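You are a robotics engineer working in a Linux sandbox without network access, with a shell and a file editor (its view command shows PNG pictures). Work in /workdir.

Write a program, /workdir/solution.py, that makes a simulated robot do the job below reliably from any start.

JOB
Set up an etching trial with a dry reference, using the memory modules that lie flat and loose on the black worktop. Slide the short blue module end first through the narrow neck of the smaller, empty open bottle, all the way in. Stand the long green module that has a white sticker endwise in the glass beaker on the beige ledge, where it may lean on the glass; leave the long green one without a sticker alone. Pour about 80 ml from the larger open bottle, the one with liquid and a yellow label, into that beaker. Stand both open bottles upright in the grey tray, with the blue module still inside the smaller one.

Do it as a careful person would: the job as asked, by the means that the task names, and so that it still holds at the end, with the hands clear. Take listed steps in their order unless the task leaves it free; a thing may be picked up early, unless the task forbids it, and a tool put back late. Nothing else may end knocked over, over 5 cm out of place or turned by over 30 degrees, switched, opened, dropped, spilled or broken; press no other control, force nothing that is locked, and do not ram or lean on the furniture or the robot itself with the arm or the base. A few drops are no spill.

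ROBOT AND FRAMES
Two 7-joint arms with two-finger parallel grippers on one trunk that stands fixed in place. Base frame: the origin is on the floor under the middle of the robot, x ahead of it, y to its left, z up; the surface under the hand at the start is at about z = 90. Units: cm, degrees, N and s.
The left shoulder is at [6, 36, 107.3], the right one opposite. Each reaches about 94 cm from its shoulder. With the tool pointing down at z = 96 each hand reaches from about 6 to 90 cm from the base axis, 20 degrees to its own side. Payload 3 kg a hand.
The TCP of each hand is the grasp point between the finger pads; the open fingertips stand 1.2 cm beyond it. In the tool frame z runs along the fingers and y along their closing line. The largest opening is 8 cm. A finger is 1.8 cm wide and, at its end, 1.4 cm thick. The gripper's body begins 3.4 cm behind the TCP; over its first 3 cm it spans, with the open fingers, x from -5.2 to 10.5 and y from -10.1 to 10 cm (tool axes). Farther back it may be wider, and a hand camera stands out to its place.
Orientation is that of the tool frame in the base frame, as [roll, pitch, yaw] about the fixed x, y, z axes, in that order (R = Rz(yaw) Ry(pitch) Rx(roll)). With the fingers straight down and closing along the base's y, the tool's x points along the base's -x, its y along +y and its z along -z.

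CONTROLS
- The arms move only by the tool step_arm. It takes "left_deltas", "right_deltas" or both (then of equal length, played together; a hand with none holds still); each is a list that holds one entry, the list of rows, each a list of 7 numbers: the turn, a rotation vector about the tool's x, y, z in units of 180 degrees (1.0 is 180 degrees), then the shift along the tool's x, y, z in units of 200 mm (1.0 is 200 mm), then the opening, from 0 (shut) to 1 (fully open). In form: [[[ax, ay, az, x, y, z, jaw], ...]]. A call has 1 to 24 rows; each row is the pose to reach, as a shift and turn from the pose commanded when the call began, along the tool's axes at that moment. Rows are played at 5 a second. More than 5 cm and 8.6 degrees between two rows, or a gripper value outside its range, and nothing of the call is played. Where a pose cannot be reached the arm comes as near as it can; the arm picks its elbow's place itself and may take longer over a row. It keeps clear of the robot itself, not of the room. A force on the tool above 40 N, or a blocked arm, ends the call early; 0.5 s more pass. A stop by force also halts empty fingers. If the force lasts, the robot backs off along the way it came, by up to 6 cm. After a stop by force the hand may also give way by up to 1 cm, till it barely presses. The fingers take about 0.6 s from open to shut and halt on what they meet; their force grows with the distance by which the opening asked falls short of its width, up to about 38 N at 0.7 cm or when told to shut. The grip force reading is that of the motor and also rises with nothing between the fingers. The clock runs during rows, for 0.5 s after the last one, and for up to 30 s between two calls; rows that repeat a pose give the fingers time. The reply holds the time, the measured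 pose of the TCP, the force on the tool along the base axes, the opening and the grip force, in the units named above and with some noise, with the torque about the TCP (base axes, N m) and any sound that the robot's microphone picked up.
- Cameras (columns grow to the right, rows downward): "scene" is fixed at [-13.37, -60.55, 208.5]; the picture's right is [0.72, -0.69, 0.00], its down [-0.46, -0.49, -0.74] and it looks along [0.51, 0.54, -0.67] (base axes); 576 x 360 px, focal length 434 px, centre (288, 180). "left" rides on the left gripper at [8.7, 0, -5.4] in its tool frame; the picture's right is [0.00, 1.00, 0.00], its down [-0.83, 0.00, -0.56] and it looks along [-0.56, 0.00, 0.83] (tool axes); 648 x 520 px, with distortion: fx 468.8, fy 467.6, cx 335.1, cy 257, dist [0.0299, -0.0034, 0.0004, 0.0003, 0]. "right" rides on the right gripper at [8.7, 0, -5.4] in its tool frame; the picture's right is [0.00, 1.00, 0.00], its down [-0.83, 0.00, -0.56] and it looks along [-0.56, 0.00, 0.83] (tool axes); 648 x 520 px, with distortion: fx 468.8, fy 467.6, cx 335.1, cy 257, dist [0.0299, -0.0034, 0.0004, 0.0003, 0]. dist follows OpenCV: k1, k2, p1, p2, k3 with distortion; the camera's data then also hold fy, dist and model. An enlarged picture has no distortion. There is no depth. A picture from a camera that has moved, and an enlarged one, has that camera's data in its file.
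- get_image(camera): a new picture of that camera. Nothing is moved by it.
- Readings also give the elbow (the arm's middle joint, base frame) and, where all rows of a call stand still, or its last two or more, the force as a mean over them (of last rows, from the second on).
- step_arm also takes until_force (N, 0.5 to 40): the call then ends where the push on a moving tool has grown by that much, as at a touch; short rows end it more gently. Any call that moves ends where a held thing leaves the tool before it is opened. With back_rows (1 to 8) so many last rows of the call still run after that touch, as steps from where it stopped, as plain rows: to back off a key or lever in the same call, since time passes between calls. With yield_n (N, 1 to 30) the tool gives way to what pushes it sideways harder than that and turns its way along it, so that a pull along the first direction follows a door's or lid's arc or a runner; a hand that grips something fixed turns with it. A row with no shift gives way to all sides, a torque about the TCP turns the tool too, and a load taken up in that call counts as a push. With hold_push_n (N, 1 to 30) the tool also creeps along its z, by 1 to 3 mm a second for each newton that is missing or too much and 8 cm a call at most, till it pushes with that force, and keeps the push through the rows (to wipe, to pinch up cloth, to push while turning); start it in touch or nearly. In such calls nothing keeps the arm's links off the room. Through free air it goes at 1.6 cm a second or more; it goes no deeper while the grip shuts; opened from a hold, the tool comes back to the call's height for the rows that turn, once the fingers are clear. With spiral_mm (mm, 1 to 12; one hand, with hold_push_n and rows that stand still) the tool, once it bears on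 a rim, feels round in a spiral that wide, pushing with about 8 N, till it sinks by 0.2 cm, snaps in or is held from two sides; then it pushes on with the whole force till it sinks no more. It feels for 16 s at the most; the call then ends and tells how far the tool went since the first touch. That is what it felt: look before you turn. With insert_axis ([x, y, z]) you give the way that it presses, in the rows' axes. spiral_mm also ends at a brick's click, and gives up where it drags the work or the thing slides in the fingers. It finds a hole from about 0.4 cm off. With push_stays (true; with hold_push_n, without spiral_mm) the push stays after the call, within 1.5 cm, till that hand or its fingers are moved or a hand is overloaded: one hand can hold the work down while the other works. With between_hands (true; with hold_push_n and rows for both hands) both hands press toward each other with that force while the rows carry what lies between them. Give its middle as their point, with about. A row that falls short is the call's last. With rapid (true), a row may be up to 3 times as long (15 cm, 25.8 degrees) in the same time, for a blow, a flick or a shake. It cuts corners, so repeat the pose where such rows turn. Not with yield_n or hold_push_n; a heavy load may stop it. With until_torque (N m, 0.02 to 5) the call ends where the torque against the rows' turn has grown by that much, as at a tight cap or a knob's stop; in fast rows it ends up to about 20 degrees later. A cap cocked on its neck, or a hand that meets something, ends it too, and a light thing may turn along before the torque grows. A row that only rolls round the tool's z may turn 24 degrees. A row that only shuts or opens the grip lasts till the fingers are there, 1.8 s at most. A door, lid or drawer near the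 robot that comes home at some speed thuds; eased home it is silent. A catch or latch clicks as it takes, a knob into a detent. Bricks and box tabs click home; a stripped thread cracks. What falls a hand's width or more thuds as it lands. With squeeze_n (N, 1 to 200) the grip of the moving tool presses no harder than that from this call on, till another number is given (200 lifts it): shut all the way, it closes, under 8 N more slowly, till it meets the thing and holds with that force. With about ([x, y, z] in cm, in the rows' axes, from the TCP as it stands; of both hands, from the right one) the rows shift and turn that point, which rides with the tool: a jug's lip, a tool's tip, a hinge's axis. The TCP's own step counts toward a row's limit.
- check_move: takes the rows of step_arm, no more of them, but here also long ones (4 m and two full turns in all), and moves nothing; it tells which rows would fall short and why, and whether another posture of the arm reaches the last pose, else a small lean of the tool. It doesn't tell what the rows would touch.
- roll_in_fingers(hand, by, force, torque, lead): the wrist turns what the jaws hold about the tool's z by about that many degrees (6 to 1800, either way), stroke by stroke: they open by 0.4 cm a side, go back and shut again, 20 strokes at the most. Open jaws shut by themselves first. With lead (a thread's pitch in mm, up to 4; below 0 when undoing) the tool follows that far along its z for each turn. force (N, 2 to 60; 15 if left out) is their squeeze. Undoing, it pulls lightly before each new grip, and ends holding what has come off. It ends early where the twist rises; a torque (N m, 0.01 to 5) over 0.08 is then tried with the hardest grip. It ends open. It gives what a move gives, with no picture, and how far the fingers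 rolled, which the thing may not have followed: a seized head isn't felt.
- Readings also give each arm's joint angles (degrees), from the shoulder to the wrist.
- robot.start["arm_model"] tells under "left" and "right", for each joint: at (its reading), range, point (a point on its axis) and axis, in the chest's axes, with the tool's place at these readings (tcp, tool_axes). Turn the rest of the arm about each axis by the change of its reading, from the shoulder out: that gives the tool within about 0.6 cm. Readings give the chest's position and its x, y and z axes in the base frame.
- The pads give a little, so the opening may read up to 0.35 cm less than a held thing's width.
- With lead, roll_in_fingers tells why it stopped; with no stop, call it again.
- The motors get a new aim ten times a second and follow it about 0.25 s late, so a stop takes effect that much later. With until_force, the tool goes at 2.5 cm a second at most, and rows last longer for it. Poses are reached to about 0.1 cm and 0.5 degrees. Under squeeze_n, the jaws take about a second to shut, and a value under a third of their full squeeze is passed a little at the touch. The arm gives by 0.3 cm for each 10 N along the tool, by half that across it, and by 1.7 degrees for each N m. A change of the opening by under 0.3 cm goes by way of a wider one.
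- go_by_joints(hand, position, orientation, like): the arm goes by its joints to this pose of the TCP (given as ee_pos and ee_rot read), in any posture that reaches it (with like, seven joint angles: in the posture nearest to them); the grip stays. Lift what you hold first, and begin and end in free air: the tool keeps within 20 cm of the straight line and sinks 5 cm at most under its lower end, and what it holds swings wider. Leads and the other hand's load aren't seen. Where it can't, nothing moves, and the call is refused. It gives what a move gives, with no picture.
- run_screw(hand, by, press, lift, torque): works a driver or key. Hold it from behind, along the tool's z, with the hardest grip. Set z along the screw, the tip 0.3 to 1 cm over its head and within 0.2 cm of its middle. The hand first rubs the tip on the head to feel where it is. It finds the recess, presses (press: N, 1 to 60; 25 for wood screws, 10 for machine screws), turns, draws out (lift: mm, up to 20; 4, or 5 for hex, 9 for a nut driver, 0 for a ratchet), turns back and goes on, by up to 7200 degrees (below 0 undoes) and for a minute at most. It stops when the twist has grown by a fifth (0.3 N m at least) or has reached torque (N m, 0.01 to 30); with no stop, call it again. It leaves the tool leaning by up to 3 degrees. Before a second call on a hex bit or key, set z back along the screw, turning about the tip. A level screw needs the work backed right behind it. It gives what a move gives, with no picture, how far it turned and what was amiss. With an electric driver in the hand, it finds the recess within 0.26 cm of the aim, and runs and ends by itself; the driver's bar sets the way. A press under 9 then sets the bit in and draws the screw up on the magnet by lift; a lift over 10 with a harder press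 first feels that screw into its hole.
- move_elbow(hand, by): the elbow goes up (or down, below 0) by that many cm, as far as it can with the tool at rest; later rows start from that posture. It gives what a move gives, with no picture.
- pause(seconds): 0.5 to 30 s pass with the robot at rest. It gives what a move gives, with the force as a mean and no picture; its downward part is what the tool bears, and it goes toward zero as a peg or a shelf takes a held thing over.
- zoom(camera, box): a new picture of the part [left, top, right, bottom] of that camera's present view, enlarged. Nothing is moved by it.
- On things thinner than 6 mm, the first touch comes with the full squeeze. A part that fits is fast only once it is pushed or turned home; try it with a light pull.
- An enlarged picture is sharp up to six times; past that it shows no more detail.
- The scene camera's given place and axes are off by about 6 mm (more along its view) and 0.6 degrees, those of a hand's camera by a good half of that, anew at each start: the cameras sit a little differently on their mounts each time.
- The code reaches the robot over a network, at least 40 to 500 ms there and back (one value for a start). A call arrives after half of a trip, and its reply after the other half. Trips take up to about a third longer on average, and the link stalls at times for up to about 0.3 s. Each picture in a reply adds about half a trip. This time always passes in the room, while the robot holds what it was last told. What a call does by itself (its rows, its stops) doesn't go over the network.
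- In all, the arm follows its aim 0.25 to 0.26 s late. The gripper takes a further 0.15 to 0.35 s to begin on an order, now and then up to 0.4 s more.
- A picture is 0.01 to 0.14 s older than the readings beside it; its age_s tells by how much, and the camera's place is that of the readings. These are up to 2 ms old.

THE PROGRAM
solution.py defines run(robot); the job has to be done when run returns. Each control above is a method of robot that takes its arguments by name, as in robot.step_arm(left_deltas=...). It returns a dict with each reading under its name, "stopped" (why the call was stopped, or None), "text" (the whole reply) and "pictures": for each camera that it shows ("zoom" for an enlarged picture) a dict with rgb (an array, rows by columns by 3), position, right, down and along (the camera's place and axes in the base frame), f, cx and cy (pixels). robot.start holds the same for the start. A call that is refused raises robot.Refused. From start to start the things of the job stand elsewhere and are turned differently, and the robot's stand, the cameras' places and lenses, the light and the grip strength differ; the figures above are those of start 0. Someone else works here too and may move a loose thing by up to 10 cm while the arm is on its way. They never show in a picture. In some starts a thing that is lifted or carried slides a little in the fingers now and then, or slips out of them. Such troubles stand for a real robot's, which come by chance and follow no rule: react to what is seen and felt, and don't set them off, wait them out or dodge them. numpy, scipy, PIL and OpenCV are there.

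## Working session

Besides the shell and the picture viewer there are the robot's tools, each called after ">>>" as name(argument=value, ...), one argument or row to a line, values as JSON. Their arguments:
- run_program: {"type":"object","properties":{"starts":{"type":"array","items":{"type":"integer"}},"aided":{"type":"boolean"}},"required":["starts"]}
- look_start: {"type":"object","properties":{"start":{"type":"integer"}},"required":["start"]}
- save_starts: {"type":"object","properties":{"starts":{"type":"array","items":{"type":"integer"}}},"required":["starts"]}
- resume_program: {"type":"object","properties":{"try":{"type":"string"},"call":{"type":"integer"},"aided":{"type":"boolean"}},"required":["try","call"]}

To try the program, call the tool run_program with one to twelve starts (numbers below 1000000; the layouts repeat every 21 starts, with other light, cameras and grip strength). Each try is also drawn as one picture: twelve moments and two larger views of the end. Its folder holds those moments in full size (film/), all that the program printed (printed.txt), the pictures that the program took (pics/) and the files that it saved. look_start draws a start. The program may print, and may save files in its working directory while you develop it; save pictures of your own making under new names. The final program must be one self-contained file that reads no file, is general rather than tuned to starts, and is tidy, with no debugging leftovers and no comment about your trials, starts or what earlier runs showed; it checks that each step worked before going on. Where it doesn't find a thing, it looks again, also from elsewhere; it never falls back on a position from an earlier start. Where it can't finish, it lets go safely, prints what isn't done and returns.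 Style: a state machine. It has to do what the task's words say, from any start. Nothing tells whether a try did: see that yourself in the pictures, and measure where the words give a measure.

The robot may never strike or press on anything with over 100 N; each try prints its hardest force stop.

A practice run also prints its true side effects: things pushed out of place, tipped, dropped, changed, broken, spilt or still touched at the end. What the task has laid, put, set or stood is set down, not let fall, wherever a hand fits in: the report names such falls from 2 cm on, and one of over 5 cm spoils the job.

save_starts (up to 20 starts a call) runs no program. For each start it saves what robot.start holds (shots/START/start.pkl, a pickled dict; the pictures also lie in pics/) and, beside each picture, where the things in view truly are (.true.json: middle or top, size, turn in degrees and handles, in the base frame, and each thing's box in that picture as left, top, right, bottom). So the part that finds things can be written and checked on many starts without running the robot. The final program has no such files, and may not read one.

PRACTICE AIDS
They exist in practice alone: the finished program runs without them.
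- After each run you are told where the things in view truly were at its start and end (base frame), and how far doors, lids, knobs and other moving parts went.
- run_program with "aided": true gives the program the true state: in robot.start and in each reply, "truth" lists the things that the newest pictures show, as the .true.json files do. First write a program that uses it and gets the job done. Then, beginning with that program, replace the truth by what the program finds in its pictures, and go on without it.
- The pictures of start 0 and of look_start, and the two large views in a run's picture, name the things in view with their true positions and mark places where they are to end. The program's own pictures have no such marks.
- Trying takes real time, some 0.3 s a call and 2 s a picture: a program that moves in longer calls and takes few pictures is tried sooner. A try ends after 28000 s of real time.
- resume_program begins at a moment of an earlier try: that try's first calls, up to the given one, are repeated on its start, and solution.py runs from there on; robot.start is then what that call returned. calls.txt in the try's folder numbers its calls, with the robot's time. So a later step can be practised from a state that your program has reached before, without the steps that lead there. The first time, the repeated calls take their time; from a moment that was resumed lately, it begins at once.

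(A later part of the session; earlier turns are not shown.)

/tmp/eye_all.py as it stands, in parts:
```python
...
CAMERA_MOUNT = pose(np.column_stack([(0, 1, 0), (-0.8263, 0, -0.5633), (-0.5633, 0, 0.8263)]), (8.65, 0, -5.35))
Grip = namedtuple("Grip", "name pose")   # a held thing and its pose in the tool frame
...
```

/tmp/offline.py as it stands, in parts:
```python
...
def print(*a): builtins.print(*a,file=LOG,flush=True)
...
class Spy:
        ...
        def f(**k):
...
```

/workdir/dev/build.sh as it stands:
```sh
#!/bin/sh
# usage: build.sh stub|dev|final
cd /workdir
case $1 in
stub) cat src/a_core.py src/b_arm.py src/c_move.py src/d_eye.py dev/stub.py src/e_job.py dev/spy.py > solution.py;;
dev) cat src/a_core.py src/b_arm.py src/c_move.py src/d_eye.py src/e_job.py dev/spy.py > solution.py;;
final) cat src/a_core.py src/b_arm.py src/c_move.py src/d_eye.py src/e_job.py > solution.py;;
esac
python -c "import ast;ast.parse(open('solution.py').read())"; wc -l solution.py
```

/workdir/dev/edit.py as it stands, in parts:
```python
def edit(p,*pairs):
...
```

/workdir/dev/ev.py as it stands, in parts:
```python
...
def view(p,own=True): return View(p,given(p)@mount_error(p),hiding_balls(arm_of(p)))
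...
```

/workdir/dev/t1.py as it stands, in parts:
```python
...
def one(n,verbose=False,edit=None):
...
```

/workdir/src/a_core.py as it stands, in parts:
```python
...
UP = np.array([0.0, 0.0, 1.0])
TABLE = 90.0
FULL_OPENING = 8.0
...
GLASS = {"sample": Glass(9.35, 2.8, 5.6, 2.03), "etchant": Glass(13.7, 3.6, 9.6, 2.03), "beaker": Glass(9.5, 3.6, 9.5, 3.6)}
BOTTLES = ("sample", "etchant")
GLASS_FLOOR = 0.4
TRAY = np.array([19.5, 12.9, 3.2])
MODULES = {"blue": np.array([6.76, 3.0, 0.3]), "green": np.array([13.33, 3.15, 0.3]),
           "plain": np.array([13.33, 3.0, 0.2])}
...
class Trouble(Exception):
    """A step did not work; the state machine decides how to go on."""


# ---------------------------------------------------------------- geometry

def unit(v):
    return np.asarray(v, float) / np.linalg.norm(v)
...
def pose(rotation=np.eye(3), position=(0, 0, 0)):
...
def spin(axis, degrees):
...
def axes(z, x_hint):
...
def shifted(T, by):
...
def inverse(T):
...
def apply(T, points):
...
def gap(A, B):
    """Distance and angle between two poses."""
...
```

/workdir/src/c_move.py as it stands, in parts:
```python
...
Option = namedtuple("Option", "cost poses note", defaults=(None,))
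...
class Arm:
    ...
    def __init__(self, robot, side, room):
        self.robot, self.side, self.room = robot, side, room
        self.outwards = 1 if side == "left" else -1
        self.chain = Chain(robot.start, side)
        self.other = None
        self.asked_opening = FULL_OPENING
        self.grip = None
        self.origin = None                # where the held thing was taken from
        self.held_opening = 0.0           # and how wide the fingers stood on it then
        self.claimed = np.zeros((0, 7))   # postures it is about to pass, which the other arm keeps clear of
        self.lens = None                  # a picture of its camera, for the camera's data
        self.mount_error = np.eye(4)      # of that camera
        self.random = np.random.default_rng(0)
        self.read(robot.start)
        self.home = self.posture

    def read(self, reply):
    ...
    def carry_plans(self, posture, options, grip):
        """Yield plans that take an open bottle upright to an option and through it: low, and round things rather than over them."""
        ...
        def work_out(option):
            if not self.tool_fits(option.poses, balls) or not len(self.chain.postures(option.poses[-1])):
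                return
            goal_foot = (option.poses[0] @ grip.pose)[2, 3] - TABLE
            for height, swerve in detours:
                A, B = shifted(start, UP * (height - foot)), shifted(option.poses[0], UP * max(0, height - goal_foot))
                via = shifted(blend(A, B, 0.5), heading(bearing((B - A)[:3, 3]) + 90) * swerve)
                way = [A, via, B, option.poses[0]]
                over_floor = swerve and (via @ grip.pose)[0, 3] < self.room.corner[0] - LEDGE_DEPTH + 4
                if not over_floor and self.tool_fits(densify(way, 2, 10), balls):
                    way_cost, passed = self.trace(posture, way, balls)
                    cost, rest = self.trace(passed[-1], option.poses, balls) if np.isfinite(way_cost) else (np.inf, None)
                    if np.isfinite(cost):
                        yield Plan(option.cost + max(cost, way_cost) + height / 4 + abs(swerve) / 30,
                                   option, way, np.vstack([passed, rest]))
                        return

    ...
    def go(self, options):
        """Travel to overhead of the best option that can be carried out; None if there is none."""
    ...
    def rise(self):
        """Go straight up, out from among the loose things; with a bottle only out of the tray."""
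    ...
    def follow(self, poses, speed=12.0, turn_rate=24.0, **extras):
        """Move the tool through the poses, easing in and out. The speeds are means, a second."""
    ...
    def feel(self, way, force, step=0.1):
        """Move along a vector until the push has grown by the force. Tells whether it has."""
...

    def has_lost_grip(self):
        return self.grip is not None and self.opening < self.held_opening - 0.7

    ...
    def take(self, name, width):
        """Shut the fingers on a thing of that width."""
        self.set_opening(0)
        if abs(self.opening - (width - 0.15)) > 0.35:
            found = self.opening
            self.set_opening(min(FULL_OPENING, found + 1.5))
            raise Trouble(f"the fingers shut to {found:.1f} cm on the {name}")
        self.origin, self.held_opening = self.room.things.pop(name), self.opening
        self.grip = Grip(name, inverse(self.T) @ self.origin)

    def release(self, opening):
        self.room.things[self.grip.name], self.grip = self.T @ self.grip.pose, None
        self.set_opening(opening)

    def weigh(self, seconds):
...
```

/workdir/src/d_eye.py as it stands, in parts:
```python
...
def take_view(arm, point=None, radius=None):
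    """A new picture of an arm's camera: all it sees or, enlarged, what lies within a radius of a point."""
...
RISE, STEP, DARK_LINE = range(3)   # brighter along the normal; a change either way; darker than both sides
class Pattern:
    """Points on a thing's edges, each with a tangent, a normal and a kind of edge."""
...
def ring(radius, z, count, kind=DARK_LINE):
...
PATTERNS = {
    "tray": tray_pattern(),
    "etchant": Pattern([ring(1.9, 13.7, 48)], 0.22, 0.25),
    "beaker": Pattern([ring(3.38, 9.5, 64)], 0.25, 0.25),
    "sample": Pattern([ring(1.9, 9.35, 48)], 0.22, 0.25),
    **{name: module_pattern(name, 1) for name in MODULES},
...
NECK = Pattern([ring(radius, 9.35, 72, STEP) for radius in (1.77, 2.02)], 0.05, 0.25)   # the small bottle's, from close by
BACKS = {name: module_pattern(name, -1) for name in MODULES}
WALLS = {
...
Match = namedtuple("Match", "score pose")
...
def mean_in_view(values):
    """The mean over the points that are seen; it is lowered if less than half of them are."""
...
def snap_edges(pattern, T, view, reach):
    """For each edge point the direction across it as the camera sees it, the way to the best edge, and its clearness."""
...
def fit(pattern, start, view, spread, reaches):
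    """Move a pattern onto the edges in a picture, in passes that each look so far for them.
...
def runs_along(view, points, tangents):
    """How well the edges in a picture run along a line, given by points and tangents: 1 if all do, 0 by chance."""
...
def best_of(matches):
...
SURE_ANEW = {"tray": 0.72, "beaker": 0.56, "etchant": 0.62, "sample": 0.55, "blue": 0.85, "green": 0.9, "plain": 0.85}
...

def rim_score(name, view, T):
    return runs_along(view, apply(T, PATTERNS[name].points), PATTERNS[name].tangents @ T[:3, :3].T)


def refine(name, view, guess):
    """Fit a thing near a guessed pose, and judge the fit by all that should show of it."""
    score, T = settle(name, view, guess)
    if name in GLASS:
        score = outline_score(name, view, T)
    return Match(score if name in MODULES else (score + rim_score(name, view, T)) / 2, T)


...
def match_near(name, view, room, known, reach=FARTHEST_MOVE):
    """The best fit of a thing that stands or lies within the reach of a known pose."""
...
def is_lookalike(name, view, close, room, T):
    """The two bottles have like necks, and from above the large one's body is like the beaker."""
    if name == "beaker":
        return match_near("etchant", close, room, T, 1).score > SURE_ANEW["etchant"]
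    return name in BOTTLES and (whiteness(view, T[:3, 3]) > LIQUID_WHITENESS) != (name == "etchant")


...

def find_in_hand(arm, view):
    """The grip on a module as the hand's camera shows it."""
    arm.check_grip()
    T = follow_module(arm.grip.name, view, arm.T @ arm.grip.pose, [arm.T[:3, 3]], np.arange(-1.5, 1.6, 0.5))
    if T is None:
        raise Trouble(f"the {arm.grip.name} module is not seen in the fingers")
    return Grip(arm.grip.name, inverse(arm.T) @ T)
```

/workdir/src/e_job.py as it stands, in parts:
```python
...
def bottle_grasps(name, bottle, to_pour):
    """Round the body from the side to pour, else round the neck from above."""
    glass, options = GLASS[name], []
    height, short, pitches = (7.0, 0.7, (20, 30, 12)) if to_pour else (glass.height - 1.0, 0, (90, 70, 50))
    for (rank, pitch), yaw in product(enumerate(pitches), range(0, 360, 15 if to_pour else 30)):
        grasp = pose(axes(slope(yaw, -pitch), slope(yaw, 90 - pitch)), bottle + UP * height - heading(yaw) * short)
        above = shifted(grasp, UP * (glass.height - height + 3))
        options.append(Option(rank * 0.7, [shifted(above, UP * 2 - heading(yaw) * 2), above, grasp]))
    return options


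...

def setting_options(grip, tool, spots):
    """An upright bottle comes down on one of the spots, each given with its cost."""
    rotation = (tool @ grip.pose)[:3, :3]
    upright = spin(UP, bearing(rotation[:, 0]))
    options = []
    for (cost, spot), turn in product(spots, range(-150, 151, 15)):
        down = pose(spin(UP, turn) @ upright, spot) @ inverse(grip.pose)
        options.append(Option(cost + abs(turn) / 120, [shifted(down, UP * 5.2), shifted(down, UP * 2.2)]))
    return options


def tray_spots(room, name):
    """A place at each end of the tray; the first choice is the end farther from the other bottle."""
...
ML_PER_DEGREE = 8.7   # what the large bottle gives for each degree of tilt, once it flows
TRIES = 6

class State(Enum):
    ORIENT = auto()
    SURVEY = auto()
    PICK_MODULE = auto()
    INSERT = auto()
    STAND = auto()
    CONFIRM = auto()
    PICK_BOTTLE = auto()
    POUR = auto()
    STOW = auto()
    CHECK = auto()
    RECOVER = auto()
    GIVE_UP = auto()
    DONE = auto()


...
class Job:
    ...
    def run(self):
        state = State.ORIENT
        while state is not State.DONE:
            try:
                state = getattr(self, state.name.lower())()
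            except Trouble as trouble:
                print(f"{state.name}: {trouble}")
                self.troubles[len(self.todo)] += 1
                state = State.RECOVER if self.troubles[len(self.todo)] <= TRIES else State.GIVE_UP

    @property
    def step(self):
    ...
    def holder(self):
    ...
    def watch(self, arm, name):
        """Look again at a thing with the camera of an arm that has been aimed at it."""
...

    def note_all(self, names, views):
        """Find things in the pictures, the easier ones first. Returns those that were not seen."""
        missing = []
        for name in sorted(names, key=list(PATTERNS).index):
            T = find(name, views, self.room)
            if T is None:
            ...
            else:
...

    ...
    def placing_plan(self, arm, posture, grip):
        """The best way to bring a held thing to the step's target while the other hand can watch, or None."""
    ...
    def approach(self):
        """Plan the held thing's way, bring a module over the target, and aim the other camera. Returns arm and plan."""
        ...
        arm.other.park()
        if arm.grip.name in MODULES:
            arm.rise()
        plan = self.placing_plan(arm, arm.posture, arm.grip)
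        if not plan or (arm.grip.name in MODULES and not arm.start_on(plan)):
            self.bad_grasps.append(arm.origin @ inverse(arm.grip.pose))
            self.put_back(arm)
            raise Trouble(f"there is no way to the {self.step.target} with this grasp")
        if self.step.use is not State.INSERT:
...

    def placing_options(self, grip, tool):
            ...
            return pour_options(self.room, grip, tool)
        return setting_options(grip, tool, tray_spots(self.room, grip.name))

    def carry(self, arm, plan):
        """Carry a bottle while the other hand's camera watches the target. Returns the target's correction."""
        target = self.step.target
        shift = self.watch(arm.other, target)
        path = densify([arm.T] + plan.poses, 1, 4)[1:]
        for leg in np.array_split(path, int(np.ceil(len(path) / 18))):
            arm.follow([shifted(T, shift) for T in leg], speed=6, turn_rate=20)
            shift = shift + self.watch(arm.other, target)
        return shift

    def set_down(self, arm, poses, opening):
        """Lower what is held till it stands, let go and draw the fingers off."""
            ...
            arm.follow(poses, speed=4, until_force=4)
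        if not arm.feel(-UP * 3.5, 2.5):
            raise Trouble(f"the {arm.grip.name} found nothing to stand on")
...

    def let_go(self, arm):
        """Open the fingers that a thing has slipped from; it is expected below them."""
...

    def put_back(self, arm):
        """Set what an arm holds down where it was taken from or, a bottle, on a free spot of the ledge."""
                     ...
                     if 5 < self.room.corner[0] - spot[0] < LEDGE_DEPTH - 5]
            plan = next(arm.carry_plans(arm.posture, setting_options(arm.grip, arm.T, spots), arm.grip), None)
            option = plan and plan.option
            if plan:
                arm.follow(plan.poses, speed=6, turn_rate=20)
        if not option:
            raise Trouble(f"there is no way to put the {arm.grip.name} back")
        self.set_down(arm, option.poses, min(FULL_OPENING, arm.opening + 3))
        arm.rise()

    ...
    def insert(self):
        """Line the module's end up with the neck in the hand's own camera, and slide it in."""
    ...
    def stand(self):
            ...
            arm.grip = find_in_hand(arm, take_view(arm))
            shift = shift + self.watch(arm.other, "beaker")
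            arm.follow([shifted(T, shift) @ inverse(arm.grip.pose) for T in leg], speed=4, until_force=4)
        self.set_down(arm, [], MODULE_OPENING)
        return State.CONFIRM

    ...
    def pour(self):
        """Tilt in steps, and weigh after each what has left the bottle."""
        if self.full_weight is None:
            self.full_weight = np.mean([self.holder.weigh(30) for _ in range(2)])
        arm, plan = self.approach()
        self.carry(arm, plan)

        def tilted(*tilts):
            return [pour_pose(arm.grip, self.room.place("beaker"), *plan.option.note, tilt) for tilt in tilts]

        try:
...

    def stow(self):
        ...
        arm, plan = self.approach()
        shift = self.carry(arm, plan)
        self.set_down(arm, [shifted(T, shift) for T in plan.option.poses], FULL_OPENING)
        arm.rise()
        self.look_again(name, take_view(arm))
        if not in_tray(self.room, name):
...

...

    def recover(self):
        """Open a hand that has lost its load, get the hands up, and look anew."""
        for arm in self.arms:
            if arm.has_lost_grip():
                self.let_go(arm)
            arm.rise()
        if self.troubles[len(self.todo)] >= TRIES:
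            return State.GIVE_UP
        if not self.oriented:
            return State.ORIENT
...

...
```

```bash
cd /workdir; cat dev/spy.py dev/stub.py dev/fake.py dev/t1.py dev/held.py dev/hold.py dev/hold2.py dev/sum.sh dev/edit.py; cat /tmp/t.py
```

```text
import pickle, time, sys, builtins, traceback, os
OFFLINE='solution.py' not in sys._getframe().f_code.co_filename
LOG=sys.stdout if OFFLINE else open('log.txt','w')
def print(*a): builtins.print(*a,file=LOG,flush=True)
np.set_printoptions(precision=2, suppress=True, linewidth=200)
SPY=None; JOB=None; STATE=['']
class Spy:
    def __init__(s, robot): s.r=robot; s.start=robot.start; s.Refused=robot.Refused; s.n=0; s.truth={}; s.note(robot.start); s.t0=time.time()
    def note(s,r):
        t=r.get('truth') or []
        if isinstance(t,dict): t=t['things']
        for x in t:
            if 'centre' in x and 'size' in x:
                n=x['name']
                if n=='memory module':
                    if x['size'][1]<3.1:
                        if x['tilt']<45: s.truth['plain']=x
                        continue
                    if x['tilt']==90 and x['yaw']==-116: continue
                s.truth[n]=x
    def __getattr__(s,name):
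        def f(**k):
            t=time.time(); s.n+=1
            try: r=getattr(s.r,name)(**k)
            except s.Refused as e:
                s.n-=1; print('  REFUSED',name,k.get('hand'),np.round(k.get('position',0),1),np.round(k.get('like',0)),e); raise
            s.note(r)
            h='left' if ('left_deltas' in k or k.get('hand')=='left') else 'right'
            ex={a:b for a,b in k.items() if a not in('left_deltas','right_deltas','position','orientation','like','hand')}
            if name=='pause': print(' ',s.n,name,ex,'t',r['clock'],'L',r['left_mean force'],r['left_opening'],'R',r['right_mean force'],r['right_opening'],'real %.1f'%(time.time()-t))
            elif 'clock' in r: print(' ',s.n,name[:4],h[0],ex or '','t',r['clock'],'STOP '+r['stopped'] if r['stopped'] else '',r[h+'_ee_pos'],'F',r[h+'_contact_force'],'open',r[h+'_opening'],'q',np.round(r[h+'_joint angles']).astype(int).tolist(),'dev %.0f'%np.abs(np.subtract(k['like'],r[h+'_joint angles'])).max() if 'like' in k else '',[l for l in r['text'].split('\n') if 'sound' in l or 'hear' in l or 'short' in l] or '')
            else:
                side=k['camera']; arm=getattr(JOB,side); STATE[1:]=[name[0]]; p=dict(r['pictures'][side if name=='get_image' else 'zoom'])
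                if not OFFLINE:
                    p.update(T={a.side:a.T for a in JOB.arms},q={a.side:a.posture for a in JOB.arms},side=side,opening=arm.opening,truth=dict(s.truth),state=STATE[0],
                         grips={a.side:a.grip and tuple(a.grip) for a in JOB.arms},things=dict(JOB.room.things),corner=JOB.room.corner,left=len(JOB.todo),mount=arm.mount_error)
                    os.makedirs('v',exist_ok=True); fn='v/%03d_%s_%s%s'%(s.n,STATE[0],side[0],'z'*(name=='zoom')); cv2.imwrite(fn+'.png',p.pop('rgb')[...,::-1]); pickle.dump(p,open(fn+'.pkl','wb'))
                print(' ',s.n,name,side)
            return r
        return f
def snap(arm): return arm.robot.get_image(camera=arm.side)
def _wrap(name):
    f=getattr(Job,name)
    def g(self):
        STATE[0]=name; print('==',name,'real %.0f'%(time.time()-SPY.t0)); return f(self)
    setattr(Job,name,g)
for _s in State:
    if _s is not State.DONE: _wrap(_s.name.lower())
def run(robot):
    global SPY,JOB
    SPY=Spy(robot); JOB=Job(SPY)
    try: JOB.run()
    except Exception: print(traceback.format_exc())
    print('END real %.0f'%(time.time()-SPY.t0))


NAMES=dict(blue='laptop memory module',green='memory module',sample='sample bottle',etchant='etchant bottle',beaker='lab beaker',tray='laptop tray',plain='plain')
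class SView: pass
def take_view(arm,*a):
    v=SView(); v.position=(arm.T@CAMERA_MOUNT)[:3,3]; v.arm=arm; return v
def calibrate(arm): arm.lens=True
def true_pose(name):
    if name=='plain': return pose(spin(UP,-99),[*(find_corner(0)+(10.1,42.2)),90.1])
    t=SPY.truth[NAMES[name]]; c=np.array(t['centre'],float)
    if name in GLASS: return pose(position=[c[0],c[1],t['foot_top_z'][0]])
    if name=='tray': return pose(spin(UP,t['yaw']),[c[0],c[1],TABLE])
    return pose(spin(UP,t['yaw']),c)
def find_corner(views): return np.array(SPY.truth['column stand']['centre'][:2])-[98.9,21.9]+[63.2,-43.5]
def find(name,views,room): return true_pose(name)
def find_near(name,view,room): return true_pose(name)
def follow_module(name,view,expected,pivots,slides):
    if name=='green' and not view.arm.grip:
        up=expected[:3,3]-foot_of(name,expected); R=pose(spin(np.cross(UP,up),8)); A=pose(position=pivots[-1])
        return shifted(A@R@inverse(A)@expected,-UP*0.55)
    return expected
def find_neck(name,view,room): return true_pose(name)
"""Kinematic stand-in for the robot, for checking plans offline."""
import pickle, json, numpy as np
from scipy.spatial.transform import Rotation
class Fake:
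    class Refused(Exception): pass
    def __init__(s,ns,start,jitter=None):
        s.ns=ns; s.start=pickle.load(open(f'/workdir/shots/{start}/start.pkl','rb'))
        s.things=[]
        for c in ('scene','left','right'):
            t=json.load(open(f'/workdir/shots/{start}/pics/000_{c}.true.json')); s.things+=t['things'] if isinstance(t,dict) else t
        s.start['truth']=s.things
        s.chain={h:ns['Chain'](s.start,h) for h in('left','right')}; s.q={h:np.array(s.start[h+'_joint angles']) for h in s.chain}; s.open={h:8. for h in s.chain}; s.t=0; s.poured=0
    def reply(s,stopped=None):
        r=dict(stopped=stopped,text='',clock=round(s.t,1))
        for h in s.chain:
            T=s.chain[h].tool(s.q[h]); r.update({h+'_ee_pos':T[:3,3].round(2).tolist(),h+'_ee_rot':Rotation.from_matrix(T[:3,:3]).as_euler('xyz',degrees=True).tolist(),h+'_joint angles':s.q[h].tolist(),h+'_opening':s.open[h],h+'_contact_force':[0,0,0],h+'_mean force':[0,0,-3.4+s.poured*.0098],h+'_grasp_force':0})
        return r
    def go_by_joints(s,hand,like,**k): s.q[hand]=np.array(like); s.t+=2; return s.reply()
    def pause(s,seconds): s.t+=seconds; return s.reply()
    def get_image(s,camera): return dict(pictures={camera:{}})
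    def step_arm(s,**k):
        job=s.ns['JOB']; stopped=None
        for h in s.chain:
            if h+'_deltas' in k:
                rows=k[h+'_deltas'][0]; assert 1<=len(rows)<=24; T=s.chain[h].tool(s.q[h]); P=[T@s.ns['pose'](Rotation.from_rotvec(np.array(r[:3])*np.pi).as_matrix(),np.array(r[3:6])*20) for r in rows]
                for A,B in zip([T]+P,P):
                    d,a=s.ns['gap'](A,B); assert d<=5 and a<=8.6,(d,a)
                if k.get('until_force') in (2.0,2.5): P=P[:11]; stopped='touch'
                q=s.chain[h].track(s.q[h],P); assert q is not None,'stall'; s.q[h]=q[-1]; s.t+=len(rows)/5+.5
                arm=getattr(job,h)
                if rows[-1][6]>0:
                    s.open[h]=rows[-1][6]*8
                    for n in ('etchant','sample'):
                        if n in job.room.things:
                            t=s.ns['SPY'].truth[s.ns['NAMES'][n]]; t['centre'][:2]=job.room.place(n)[:2].tolist()
                elif not arm.grip: s.open[h]={'blue':2.9,'green':3.05}.get(job.step.thing,7.0 if job.step.use.name=='POUR' else 3.9)
                else:
                    if arm.grip.name=='etchant': s.poured=max(s.poured,(np.degrees(np.arccos(min(1,(P[-1]@arm.grip.pose)[2,2])))-81.8)*8.7)
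        return s.reply(stopped)
import sys,time,io,contextlib; sys.path.insert(0,'/workdir/dev')
from fake import Fake
import numpy as np
src=''.join(open('/workdir/'+f).read() for f in 'src/a_core.py src/b_arm.py src/c_move.py src/d_eye.py dev/stub.py src/e_job.py dev/spy.py'.split())
open('/tmp/offline.py','w').write(src)
def load():
    ns={}; exec(compile(src,'/tmp/offline.py','exec'),ns); return ns
def one(n,verbose=False,edit=None):
    ns=load(); out=[]; full=[]
    def pr(*a):
        l=' '.join(str(x) for x in a); full.append(l)
        if l.startswith('=='):
            if a[1] not in('survey','orient','check'): out.append('|'+a[1][:2])
        elif 'POSTURE' in l: pass
        elif not l.startswith(' ') and not l.startswith('Done') and not l.startswith('At '): out.append('<'+l[-200:]+'>')
    ns['print']=pr
    claim=ns['Arm'].claim
    def cl(self,plan):
        if len(plan.option.poses)>1 and (self.grip or sys._getframe(1).f_code.co_name=='start_on') and not (self.grip and self.grip.name in ns['MODULES'] and sys._getframe(1).f_code.co_name!='start_on'):
            T=plan.option.poses[-1 if ns['STATE'][0]!='pour' else 0]; c=self.clearance(plan.postures,self.balls(),['sample','beaker','etchant']).min()
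            h=(plan.poses[0]@self.grip.pose)[2,3]-90 if self.grip and self.grip.name in ns['GLASS'] else None
            out.append('%s c%.1f y%d p%d%s%s s%d'%(self.side[0],plan.cost,ns['bearing'](T[:3,2] if T[2,2]>-.99 else T[:3,0]),np.degrees(np.arcsin(-T[2,2].clip(-1,1))).round(),' tw%d'%plan.option.note[1] if ns['STATE'][0]=='pour' else '',' h%.0f'%h if h else '',self.chain.slack(plan.postures).min()))
        claim(self,plan)
    ns['Arm'].claim=cl
    f=Fake(ns,n)
    if edit: edit(f)
    ns['run'](f)
    print(n,' '.join(out),'go',sum('go_b' in l for l in full))
    if verbose: print('\n'.join(full))
    return ns
if __name__=='__main__':
    for n in sys.argv[1:]:
        if n!='v': one(int(n),'v' in sys.argv)
import sys; sys.path.insert(0,'/workdir/dev')
from ev import *
def helds(pat='runs/024_*'):
    out=[]
    for f in sorted(glob.glob(f'/workdir/{pat}/v/*.pkl')):
        p=pickle.load(open(f,'rb')); g=p['grips'][p['side']]
        if g and g[0]=='etchant' and p['opening']>5: out.append(pic(f))
    return out
def believed(p): return p['T'][p['side']]@p['grips'][p['side']][1]

# ---- experiment: own-camera pictures of held bottles
_init=Job.__init__
def _i(self,robot):
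    _init(self,robot); self.todo=list(STEPS[2:]); self.room.things['green']=pose(position=(200,200,90))
Job.__init__=_i
_pb=Job.pick_bottle
def _p(self):
    r=_pb(self); snap(self.holder); snap(self.holder.other); return r
Job.pick_bottle=_p
_w=Job.watch
def _watch(self,arm,name):
    r=_w(self,arm,name)
    if self.holder: snap(self.holder)
    return r
Job.watch=_watch
def _pour(self):
    STATE[0]='pour'
    arm, plan = self.approach()
    self.carry(arm, plan)
    def tilted(*tilts):
        return [pour_pose(arm.grip, self.room.place("beaker"), *plan.option.note, tilt) for tilt in tilts]
    for t in ((0,30,50),(70,),(86.5,),(91,)):
        arm.follow(tilted(*t), speed=6, turn_rate=15); print(arm.call('pause',seconds=3)['text']); self.watch(arm.other,'beaker')
    arm.follow(tilted(80, 70, 50, 30, 0), speed=8, turn_rate=20)
    return self.step_done()
Job.pour=_pour

# ---- experiment: own-camera pictures of the standing bottle from offset grasps
_init=Job.__init__
def _i(self,robot):
    _init(self,robot); self.todo=list(STEPS[2:]); self.room.things['green']=pose(position=(200,200,90))
Job.__init__=_i
def _take(self,name,width):
    T0=self.T; B=self.room.things[name]; g=Grip(name,inverse(T0)@B); STATE[0]='offset'
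    c=B[:3,3]+UP*7
    for swing,h in ((0,0),(0,.7),(0,1.4),(0,2.1),(0,2.8),(9,2.1),(9,1),(9,0),(18,0),(18,1),(18,2.1),(-8,2.1),(-8,1),(-8,0.2)):
        R=pose(spin(T0[:3,1],-swing)); T=shifted(pose(position=c)@R@pose(position=-c)@T0,UP*h)
        try: self.follow([T],speed=3,until_force=3)
        except Trouble as e: print(e); continue
        self.grip=g; snap(self); self.grip=None
    raise Exception('end')
Arm.take=_take
#!/bin/sh
# usage: sum.sh RUN : the non-routine lines of each log
for d in /workdir/runs/$1_start*; do echo "#### $d"; grep -v -E '^  [0-9]+ |^  (near|still|find|module|error)|^== |^Done' $d/log.txt | cut -c1-150; echo "   low:" $(awk '/^  near/ && $3<0.62 {printf "%s:%s ", $2, $3} /^  module/ && $2<0.85 {printf "module:%s ", $2}' $d/log.txt); done
def edit(p,*pairs):
    p='/workdir/src/'+p; s=open(p).read()
    for a,b in pairs:
        assert s.count(a)==1,(p,a,s.count(a))
        s=s.replace(a,b)
    open(p,'w').write(s)
import sys; sys.path.insert(0,'dev')
from held import *
BODY_GRASP=7.0
H=13.7-BODY_GRASP
RIM=Pattern([ring(radius, H, 48, STEP) for radius in (1.78,2.04)], 0.04, 0.25)
BAND=Pattern([ring(1.92,H,72)[13:-12]],0.18,0.7)
def ra(view,T): return runs_along(view, apply(T, RIM.points), RIM.tangents @ T[:3, :3].T)
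def follow_bottle(view, hold):
    starts = [hold @ pose(spin((0, 1, 0), swing)) @ pose(position=-UP * slide)
              for swing, slide in product(np.arange(-9, 9.1,.75), np.arange(-0.3, 1.3, 0.1))]
    score,T=best_of(Match((ra(view,T)+mean_in_view(snap_edges(BAND,T,view,0.1)[2]))/2,T) for T in starts)
    return score,fit(BAND,T,view,(0.15,0.1,0.2,0.3,1,0),(0.15,0.1,0.08)).pose
if __name__=='__main__':
  rng=np.random.default_rng(0)
  for p in helds(sys.argv[1])[::int(sys.argv[2])]:
    v=view(p); tool=given(p)@inverse(CAMERA_MOUNT); B=tool@p['grips'][p['side']][1]; line=p['file'][23:32]
    hold = pose(axes(B[:3, 2], tool[:3, 2]), apply(B, UP * BODY_GRASP)); holds=[hold]; ref=apply(hold,UP*H)
    if 'offset' in p['file']:
        Tt=true_pose(p,'etchant'); ref=Tt[:3,3]+UP*13.7
        holds=[pose(axes(UP,tool[:3,2]),Tt[:3,3]+UP*7)@pose(spin((0,1,0),rng.uniform(-6,6)))@pose(position=UP*rng.uniform(0,.7)),hold]
    for h in holds:
        t0=time.time(); s,T=follow_bottle(v,h); d=(apply(T,UP*H)-ref)@h[:3,:3]
        line+=' | %.2f  %5.2f %5.2f %5.2f %s'%(s,*d,'BAD' if np.linalg.norm(d)>.45 and 'offset' in p['file'] else '   ')
    print(line,'moved %.2f'%np.linalg.norm(apply(T,UP*H)-apply(hold,UP*H)),'%.1fs'%(time.time()-t0))
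```

```bash
cd /workdir; ls runs | tail -12; OMP_NUM_THREADS=1 timeout 550 python -u /tmp/t.py 'runs/024_*' 1 | cut -c1-90
```

```text
023_start243
023_start246
023_start249
023_start251
024_start125
024_start231
024_start239
024_start251
025_start239
025_start302
025_start304
025_start307
125/v/027 | 0.77  -0.03  0.03  0.00     moved 0.04 2.4s
125/v/035 | 0.76  -0.03  0.03  0.02     moved 0.05 2.3s
125/v/038 | 0.78   0.43  0.02 -0.07     moved 0.44 1.6s
125/v/041 | 0.76   0.75  0.02 -0.12     moved 0.76 1.7s
125/v/045 | 0.80   0.76  0.02 -0.12     moved 0.77 1.5s
125/v/049 | 0.81   0.76  0.02 -0.12     moved 0.77 1.4s
125/v/053 | 0.77   0.44  0.02 -0.09     moved 0.45 1.5s
125/v/057 | 0.76   0.43  0.02 -0.08     moved 0.44 1.4s
125/v/068 | 0.79   0.26  0.02 -0.08     moved 0.27 1.9s
125/v/071 | 0.66   0.25  0.02 -0.10     moved 0.27 1.5s
125/v/074 | 0.67   0.25  0.03 -0.09     moved 0.27 2.1s
231/v/029 | 0.80  -0.08  0.02  0.01     moved 0.08 2.4s
231/v/033 | 0.79  -0.08  0.02  0.01     moved 0.08 2.0s
231/v/036 | 0.78  -0.07  0.02 -0.01     moved 0.07 2.1s
231/v/039 | 0.72  -0.07  0.02 -0.00     moved 0.07 2.2s
231/v/043 | 0.81  -0.04  0.03  0.01     moved 0.05 1.9s
231/v/047 | 0.77  -0.05  0.03 -0.00     moved 0.06 2.1s
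231/v/051 | 0.78  -0.04  0.03 -0.01     moved 0.05 1.7s
231/v/055 | 0.80  -0.05  0.03 -0.01     moved 0.06 1.6s
231/v/061 | 0.70  -0.07  0.03 -0.01     moved 0.08 1.9s
231/v/064 | 0.71  -0.07  0.02 -0.00     moved 0.07 2.2s
231/v/067 | 0.77   0.17  0.00 -0.06     moved 0.18 2.1s
251/v/028 | 0.74   0.04  0.04  0.09     moved 0.11 2.2s
251/v/035 | 0.74   0.04  0.04  0.10     moved 0.11 2.1s
251/v/038 | 0.82   0.05  0.02  0.05     moved 0.08 2.1s
251/v/041 | 0.83   0.08  0.00  0.04     moved 0.09 2.1s
251/v/045 | 0.83   0.09  0.01  0.02     moved 0.09 2.0s
251/v/049 | 0.84   0.09  0.00  0.02     moved 0.10 1.6s
251/v/053 | 0.81   0.09  0.00  0.02     moved 0.10 2.0s
251/v/057 | 0.82   0.09  0.01  0.02     moved 0.09 1.9s
251/v/068 | 0.80   0.08  0.01  0.03     moved 0.08 1.5s
251/v/071 | 0.71   0.07  0.02 -0.01     moved 0.07 2.0s
251/v/074 | 0.67   0.08  0.02 -0.05     moved 0.09 2.0s
```

```bash
cd /workdir; cp -r src old/src_025; cat > /tmp/ed.py <<'EOF'
import sys; sys.path.insert(0,'dev')
from edit import edit
edit('a_core.py',
('''GLASS_FLOOR = 0.4
''','''GLASS_FLOOR = 0.4
BODY_GRASP = 7.0   # the height at which the large bottle is held to pour
'''),
('''    """A step did not work; the state machine decides how to go on."""
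''','''    """A step did not work; the state machine decides how to go on."""


class PoorGrip(Trouble):
    """What is held has to be put down and taken anew."""
'''))
edit('c_move.py',
('''        self.origin = None                # where the held thing was taken from
        self.held_opening = 0.0           # and how wide the fingers stood on it then
''','''        self.origin = None                # where the held thing was taken from,
        self.first_grip = None            # how it sat in the fingers then
        self.held_opening = 0.0           # and how wide they stood
'''),
('''A, B = shifted(start, UP * (height - foot)), shifted(option.poses[0], UP * max(0, height - goal_foot))''',
 '''A, B = shifted(start, UP * max(0, height - foot)), shifted(option.poses[0], UP * max(0, height - goal_foot))'''),
('''    def has_lost_grip(self):
''','''    def holds_body(self):
        """Whether it holds the large bottle round the body rather than the neck."""
        return self.grip is not None and self.held_opening > 2 * GLASS["etchant"].neck + 1

    def has_lost_grip(self):
'''),
('''        self.grip = Grip(name, inverse(self.T) @ self.origin)
''','''        self.grip = self.first_grip = Grip(name, inverse(self.T) @ self.origin)
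'''),
('''        self.room.things[self.grip.name], self.grip = self.T @ self.grip.pose, None
''','''        name, T, self.grip = self.grip.name, self.T @ self.grip.pose, None
        self.room.things[name] = T if name in MODULES else pose(position=(*T[:2, 3], TABLE))
'''))
edit('d_eye.py',
('''BACKS = {''','''# The large bottle's rim as the hand that holds it sees it, from where the fingers are: both edges, and the dark band between.
RIM_HEIGHT = GLASS["etchant"].height - BODY_GRASP
HELD_RIM = Pattern([ring(radius, RIM_HEIGHT, 48, STEP) for radius in (1.78, 2.04)], 0.04, 0.25)
HELD_BAND = Pattern([ring(1.92, RIM_HEIGHT, 72)[13:-12]], 0.18, 0.7)
BACKS = {'''),
('''def rim_score(name, view, T):
    return runs_along(view, apply(T, PATTERNS[name].points), PATTERNS[name].tangents @ T[:3, :3].T)
''','''def rim_score(pattern, view, T):
    return runs_along(view, apply(T, pattern.points), pattern.tangents @ T[:3, :3].T)
'''),
('''(score + rim_score(name, view, T)) / 2''','''(score + rim_score(PATTERNS[name], view, T)) / 2'''),
('''        return match_near("etchant", close, room, T, 1).score > SURE_ANEW["etchant"]''',
 '''        return match_near("etchant", close, room, T, 1).score > 0.7'''),
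('''def find_in_hand(arm, view):''','''def find_module_in_hand(arm, view):'''),
('''    return Grip(arm.grip.name, inverse(arm.T) @ T)
''','''    return Grip(arm.grip.name, inverse(arm.T) @ T)


def find_bottle_in_hand(arm, view):
    """The grip on the large bottle's body as the hand's camera shows its rim; None if it has swung or slid far."""
    tool = view.camera @ inverse(CAMERA_MOUNT @ arm.mount_error)
    taken = tool @ arm.first_grip.pose
    hold = pose(axes(taken[:3, 2], tool[:3, 2]), apply(taken, UP * BODY_GRASP))
    starts = [hold @ pose(spin((0, 1, 0), swing)) @ pose(position=-UP * slide)
              for swing, slide in product(np.arange(-9, 9.1, 0.75), np.arange(-0.3, 1.3, 0.1))]
    score, T = best_of(Match((rim_score(HELD_RIM, view, T) + mean_in_view(snap_edges(HELD_BAND, T, view, 0.1)[2])) / 2, T)
                       for T in starts)
    rim = apply(fit(HELD_BAND, T, view, (0.15, 0.1, 0.2, 0.3, 1, 0), (0.15, 0.1, 0.08)).pose, UP * RIM_HEIGHT)
    print("  held %.2f" % score, apply(inverse(hold), rim) - UP * RIM_HEIGHT)
    if score < 0.38 or np.linalg.norm(rim - apply(hold, UP * RIM_HEIGHT)) > 1:
        return None
    axis = unit(rim - hold[:3, 3])
    return Grip("etchant", inverse(tool) @ pose(axes(axis, taken[:3, 0]), rim - axis * GLASS["etchant"].height))
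'''))
s=open('src/e_job.py').read().replace('find_in_hand(','find_module_in_hand('); open('src/e_job.py','w').write(s)
edit('e_job.py',
('''(7.0, 0.7, (20, 30, 12))''','''(BODY_GRASP, 0.7, (20, 30, 12))'''),
('''def setting_options(grip, tool, spots):
    """An upright bottle comes down on one of the spots, each given with its cost."""''',
'''def setting_options(grip, tool, spots, height):
    """An upright bottle comes down from a height on one of the spots, each given with its cost."""'''),
('''[shifted(down, UP * 5.2), shifted(down, UP * 2.2)]''','''[shifted(down, UP * height), shifted(down, UP * 2.2)]'''),
('''tray_spots(self.room, grip.name))''','''tray_spots(self.room, grip.name), 5.2)'''),
('''    RECOVER = auto()
''','''    REGRIP = auto()
    RECOVER = auto()
'''),
('''                state = State.RECOVER if self.troubles[len(self.todo)] <= TRIES else State.GIVE_UP
''','''                remedy = State.REGRIP if isinstance(trouble, PoorGrip) else State.RECOVER
                state = remedy if self.troubles[len(self.todo)] <= TRIES else State.GIVE_UP
'''),
('''    def note_all(self, names, views):''','''    def watch_grip(self, arm):
        """See how the large bottle sits between the fingers, if they are round its body."""
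        if arm.holds_body():
            grip = find_bottle_in_hand(arm, take_view(arm))
            if grip is None:
                raise PoorGrip("the large bottle is not seen where it should sit in the fingers")
            arm.grip = grip

    def note_all(self, names, views):'''),
('''            arm.rise()
        plan = self.placing_plan(arm, arm.posture, arm.grip)
''','''            arm.rise()
        self.watch_grip(arm)
        plan = self.placing_plan(arm, arm.posture, arm.grip)
'''),
('''            self.bad_grasps.append(arm.origin @ inverse(arm.grip.pose))
            self.put_back(arm)
            raise Trouble(f"there''','''            self.bad_grasps.append(arm.origin @ inverse(arm.first_grip.pose))
            raise PoorGrip(f"there'''),
('''        """Carry a bottle while the other hand's camera watches the target. Returns the target's correction."""
        target = self.step.target
''','''        """Carry a bottle while the other hand's camera watches the target.

        Returns the target's correction; None if the bottle has swung in the fingers, which calls for a new plan.
        """
        target, planned = self.step.target, arm.grip
'''),
('''            shift = shift + self.watch(arm.other, target)
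        return shift
''','''            self.watch_grip(arm)
            shift = shift + self.watch(arm.other, target)
        return shift if gap(planned.pose, arm.grip.pose)[1] < 2.5 else None
'''),
('''        if not arm.feel(-UP * 3.5, 2.5):''','''        if not arm.feel(UP * (TABLE - 1.5 - (arm.T @ arm.grip.pose)[2, 3]), 2.5):'''),
('''        if arm.grip.name in MODULES:
            option = arm.go([Option(0, [shifted(arm.origin @ inverse(arm.grip.pose), UP)])])
        else:
            below = (arm.T @ arm.grip.pose)[:3, 3] * (1, 1, 0) + UP * TABLE
''','''        if arm.grip.name in MODULES:
            way = arm.go([Option(0, [shifted(arm.origin @ inverse(arm.grip.pose), UP * 2)])])
        else:
            foot = (arm.T @ arm.grip.pose)[:3, 3]
            below = np.array([*foot[:2], TABLE])
'''),
('''            plan = next(arm.carry_plans(arm.posture, setting_options(arm.grip, arm.T, spots), arm.grip), None)
            option = plan and plan.option
            if plan:
                arm.follow(plan.poses, speed=6, turn_rate=20)
        if not option:
            raise Trouble(f"there is no way to put the {arm.grip.name} back")
        self.set_down(arm, option.poses, min(FULL_OPENING, arm.opening + 3))
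''','''            options = setting_options(arm.grip, arm.T, spots, max(2.5, foot[2] - TABLE))
            way = next(arm.carry_plans(arm.posture, options, arm.grip), None)
        if not way:
            raise Trouble(f"there is no way to put the {arm.grip.name} back")
        arm.follow(way.poses, speed=5, turn_rate=20)
        self.set_down(arm, [], min(FULL_OPENING, arm.opening + 3))
'''),
('''        if self.full_weight is None:
            self.full_weight = np.mean([self.holder.weigh(30) for _ in range(2)])
        arm, plan = self.approach()
        self.carry(arm, plan)
''','''        if self.full_weight is None:
            weight = np.mean([self.holder.weigh(30) for _ in range(2)])
            self.watch_grip(self.holder)   # a bottle that has slid down may have stood on the ledge
            self.full_weight = weight
        arm, plan = self.approach()
        if self.carry(arm, plan) is None:
            return State.POUR
'''),
('''                self.watch(arm.other, "beaker")
                arm.follow(tilted(tilt), turn_rate=8)
''','''                arm.grip = find_bottle_in_hand(arm, take_view(arm)) or arm.grip
                self.watch(arm.other, "beaker")
                arm.follow(tilted(tilt), turn_rate=8)
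'''),
('''            arm.follow(tilted(80, 70, 50, 30, 0), speed=8, turn_rate=20)
''','''            reached = np.degrees(np.arccos(min(1, (arm.T @ arm.grip.pose)[2, 2])))
            arm.follow(tilted(*(tilt for tilt in (80, 70, 50, 30, 0) if tilt <= reached)), speed=8, turn_rate=20)
'''),
('''        shift = self.carry(arm, plan)
        self.set_down''','''        shift = self.carry(arm, plan)
        if shift is None:
            return State.STOW
        self.set_down'''),
('''    def recover(self):''','''    def regrip(self):
        self.put_back(self.holder)
        return State.SURVEY

    def recover(self):'''))
EOF
python /tmp/ed.py && cat >> dev/stub.py <<'EOF'
def find_bottle_in_hand(arm,view): return arm.grip
EOF
grep -n "find_in_hand\|rim_score" -r src dev | head
```

```text
src/d_eye.py:399:def rim_score(pattern, view, T):
src/d_eye.py:408:    return Match(score if name in MODULES else (score + rim_score(PATTERNS[name], view, T)) / 2, T)
src/d_eye.py:514:    score, T = best_of(Match((rim_score(HELD_RIM, view, T) + mean_in_view(snap_edges(HELD_BAND, T, view, 0.1)[2])) / 2, T)
dev/flip.py:5:    arm.grip=find_in_hand(arm,take_view(arm)); arm.claimed=arm.claimed[:0]
```

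```bash
cd /workdir; cat > /tmp/ed.py <<'EOF'
import sys; sys.path.insert(0,'dev')
from edit import edit
edit('e_job.py',
('''        arm.follow(way.poses, speed=5, turn_rate=20)
''','''        arm.follow(way.poses, speed=4, turn_rate=20, until_force=5)
'''),
('''        """Open a hand that has lost its load, get the hands up, and look anew."""
        for arm in self.arms:
            if arm.has_lost_grip():
                self.let_go(arm)
            arm.rise()
        if self.troubles[len(self.todo)] >= TRIES:
            return State.GIVE_UP
''','''        self.raise_hands()
'''),
('''    def put_back(self, arm):''','''    def raise_hands(self):
        """Open a hand that has lost its load, and get both out from among the things."""
        for arm in self.arms:
            if arm.has_lost_grip():
                self.let_go(arm)
            arm.rise()

    def put_back(self, arm):'''),
('''        try:
            if self.holder:
                self.put_back(self.holder)
''','''        try:
            self.raise_hands()
            if self.holder:
                self.put_back(self.holder)
'''),
('''remedy if self.troubles[len(self.todo)] <= TRIES else''','''remedy if self.troubles[len(self.todo)] < TRIES else'''),
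('''TRIES = 6''','''TRIES = 7             # at each step'''))
EOF
python /tmp/ed.py; sed -i 's/find_in_hand/find_module_in_hand/' dev/flip.py
cat > /tmp/t2.py <<'EOF'
import sys; sys.path.insert(0,'/workdir/dev')
import t1, numpy as np
n=int(sys.argv[1]); events=eval(sys.argv[2])
def ed(f):
    ns=f.ns; cnt=[0]
    def fb(arm,view):
        cnt[0]+=1; e=events.get(cnt[0])
        if e=='none': return None
        if e:
            P=ns['pose'](position=ns['apply'](arm.grip.pose,ns['UP']*7)); return ns['Grip']('etchant',P@ns['pose'](ns['spin']((0,1,0),e))@ns['inverse'](P)@arm.grip.pose)
        return arm.grip
    ns['find_bottle_in_hand']=fb
    init=ns['Job'].__init__
    def i(self,robot):
        init(self,robot); self.todo=list(ns['STEPS'][2:]); self.room.things['green']=ns['pose'](position=(200,200,90))
    ns['Job'].__init__=i
t1.one(n,len(sys.argv)>3,ed)
EOF
export OMP_NUM_THREADS=1; (timeout 500 python -u /tmp/t2.py 0 "{1:'none',4:6,10:-4}" > /tmp/o1.txt 2>&1 &) ; timeout 500 python -u /tmp/t2.py 8 "{3:'none',7:-7,13:'none'}" > /tmp/o2.txt 2>&1; sleep 20; cat /tmp/o1.txt /tmp/o2.txt
```

```text
0 |pi r c1.4 y14 p20 s56 |po <POUR: the large bottle is not seen where it should sit in the fingers> |re |pi r c1.5 y14 p20 s56 |po r c3.1 y-14 p20 tw0 h2 s48 |po r c2.8 y-14 p26 tw0 h3 s48 |st r c3.4 y-30 p22 h3 s17 |pi r c0.9 y-149 p90 s50 |st r c3.5 y-134 p90 h2 s16 <The job is done.> <END real 74> go 42
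8 |pi l c0.8 y119 p20 s35 |po l c4.6 y60 p20 tw0 h6 s35 <POUR: the large bottle is not seen where it should sit in the fingers> |re |pi l c1.0 y150 p20 s49 |po l c4.8 y60 p20 tw0 h6 s52 |po l c9.3 y15 p13 tw-30 h6 s31 |st l c3.5 y44 p13 h6 s26 <STOW: the large bottle is not seen where it should sit in the fingers> |re |pi r c0.9 y0 p90 s34 |st r c3.1 y0 p90 h6 s36 |pi r c0.9 y0 p90 s25 |st r c3.0 y-30 p90 h2 s27 <The job is done.> <END real 206> go 72
```

```bash
cd /workdir; dev/build.sh dev
```

```text
1858 solution.py
```

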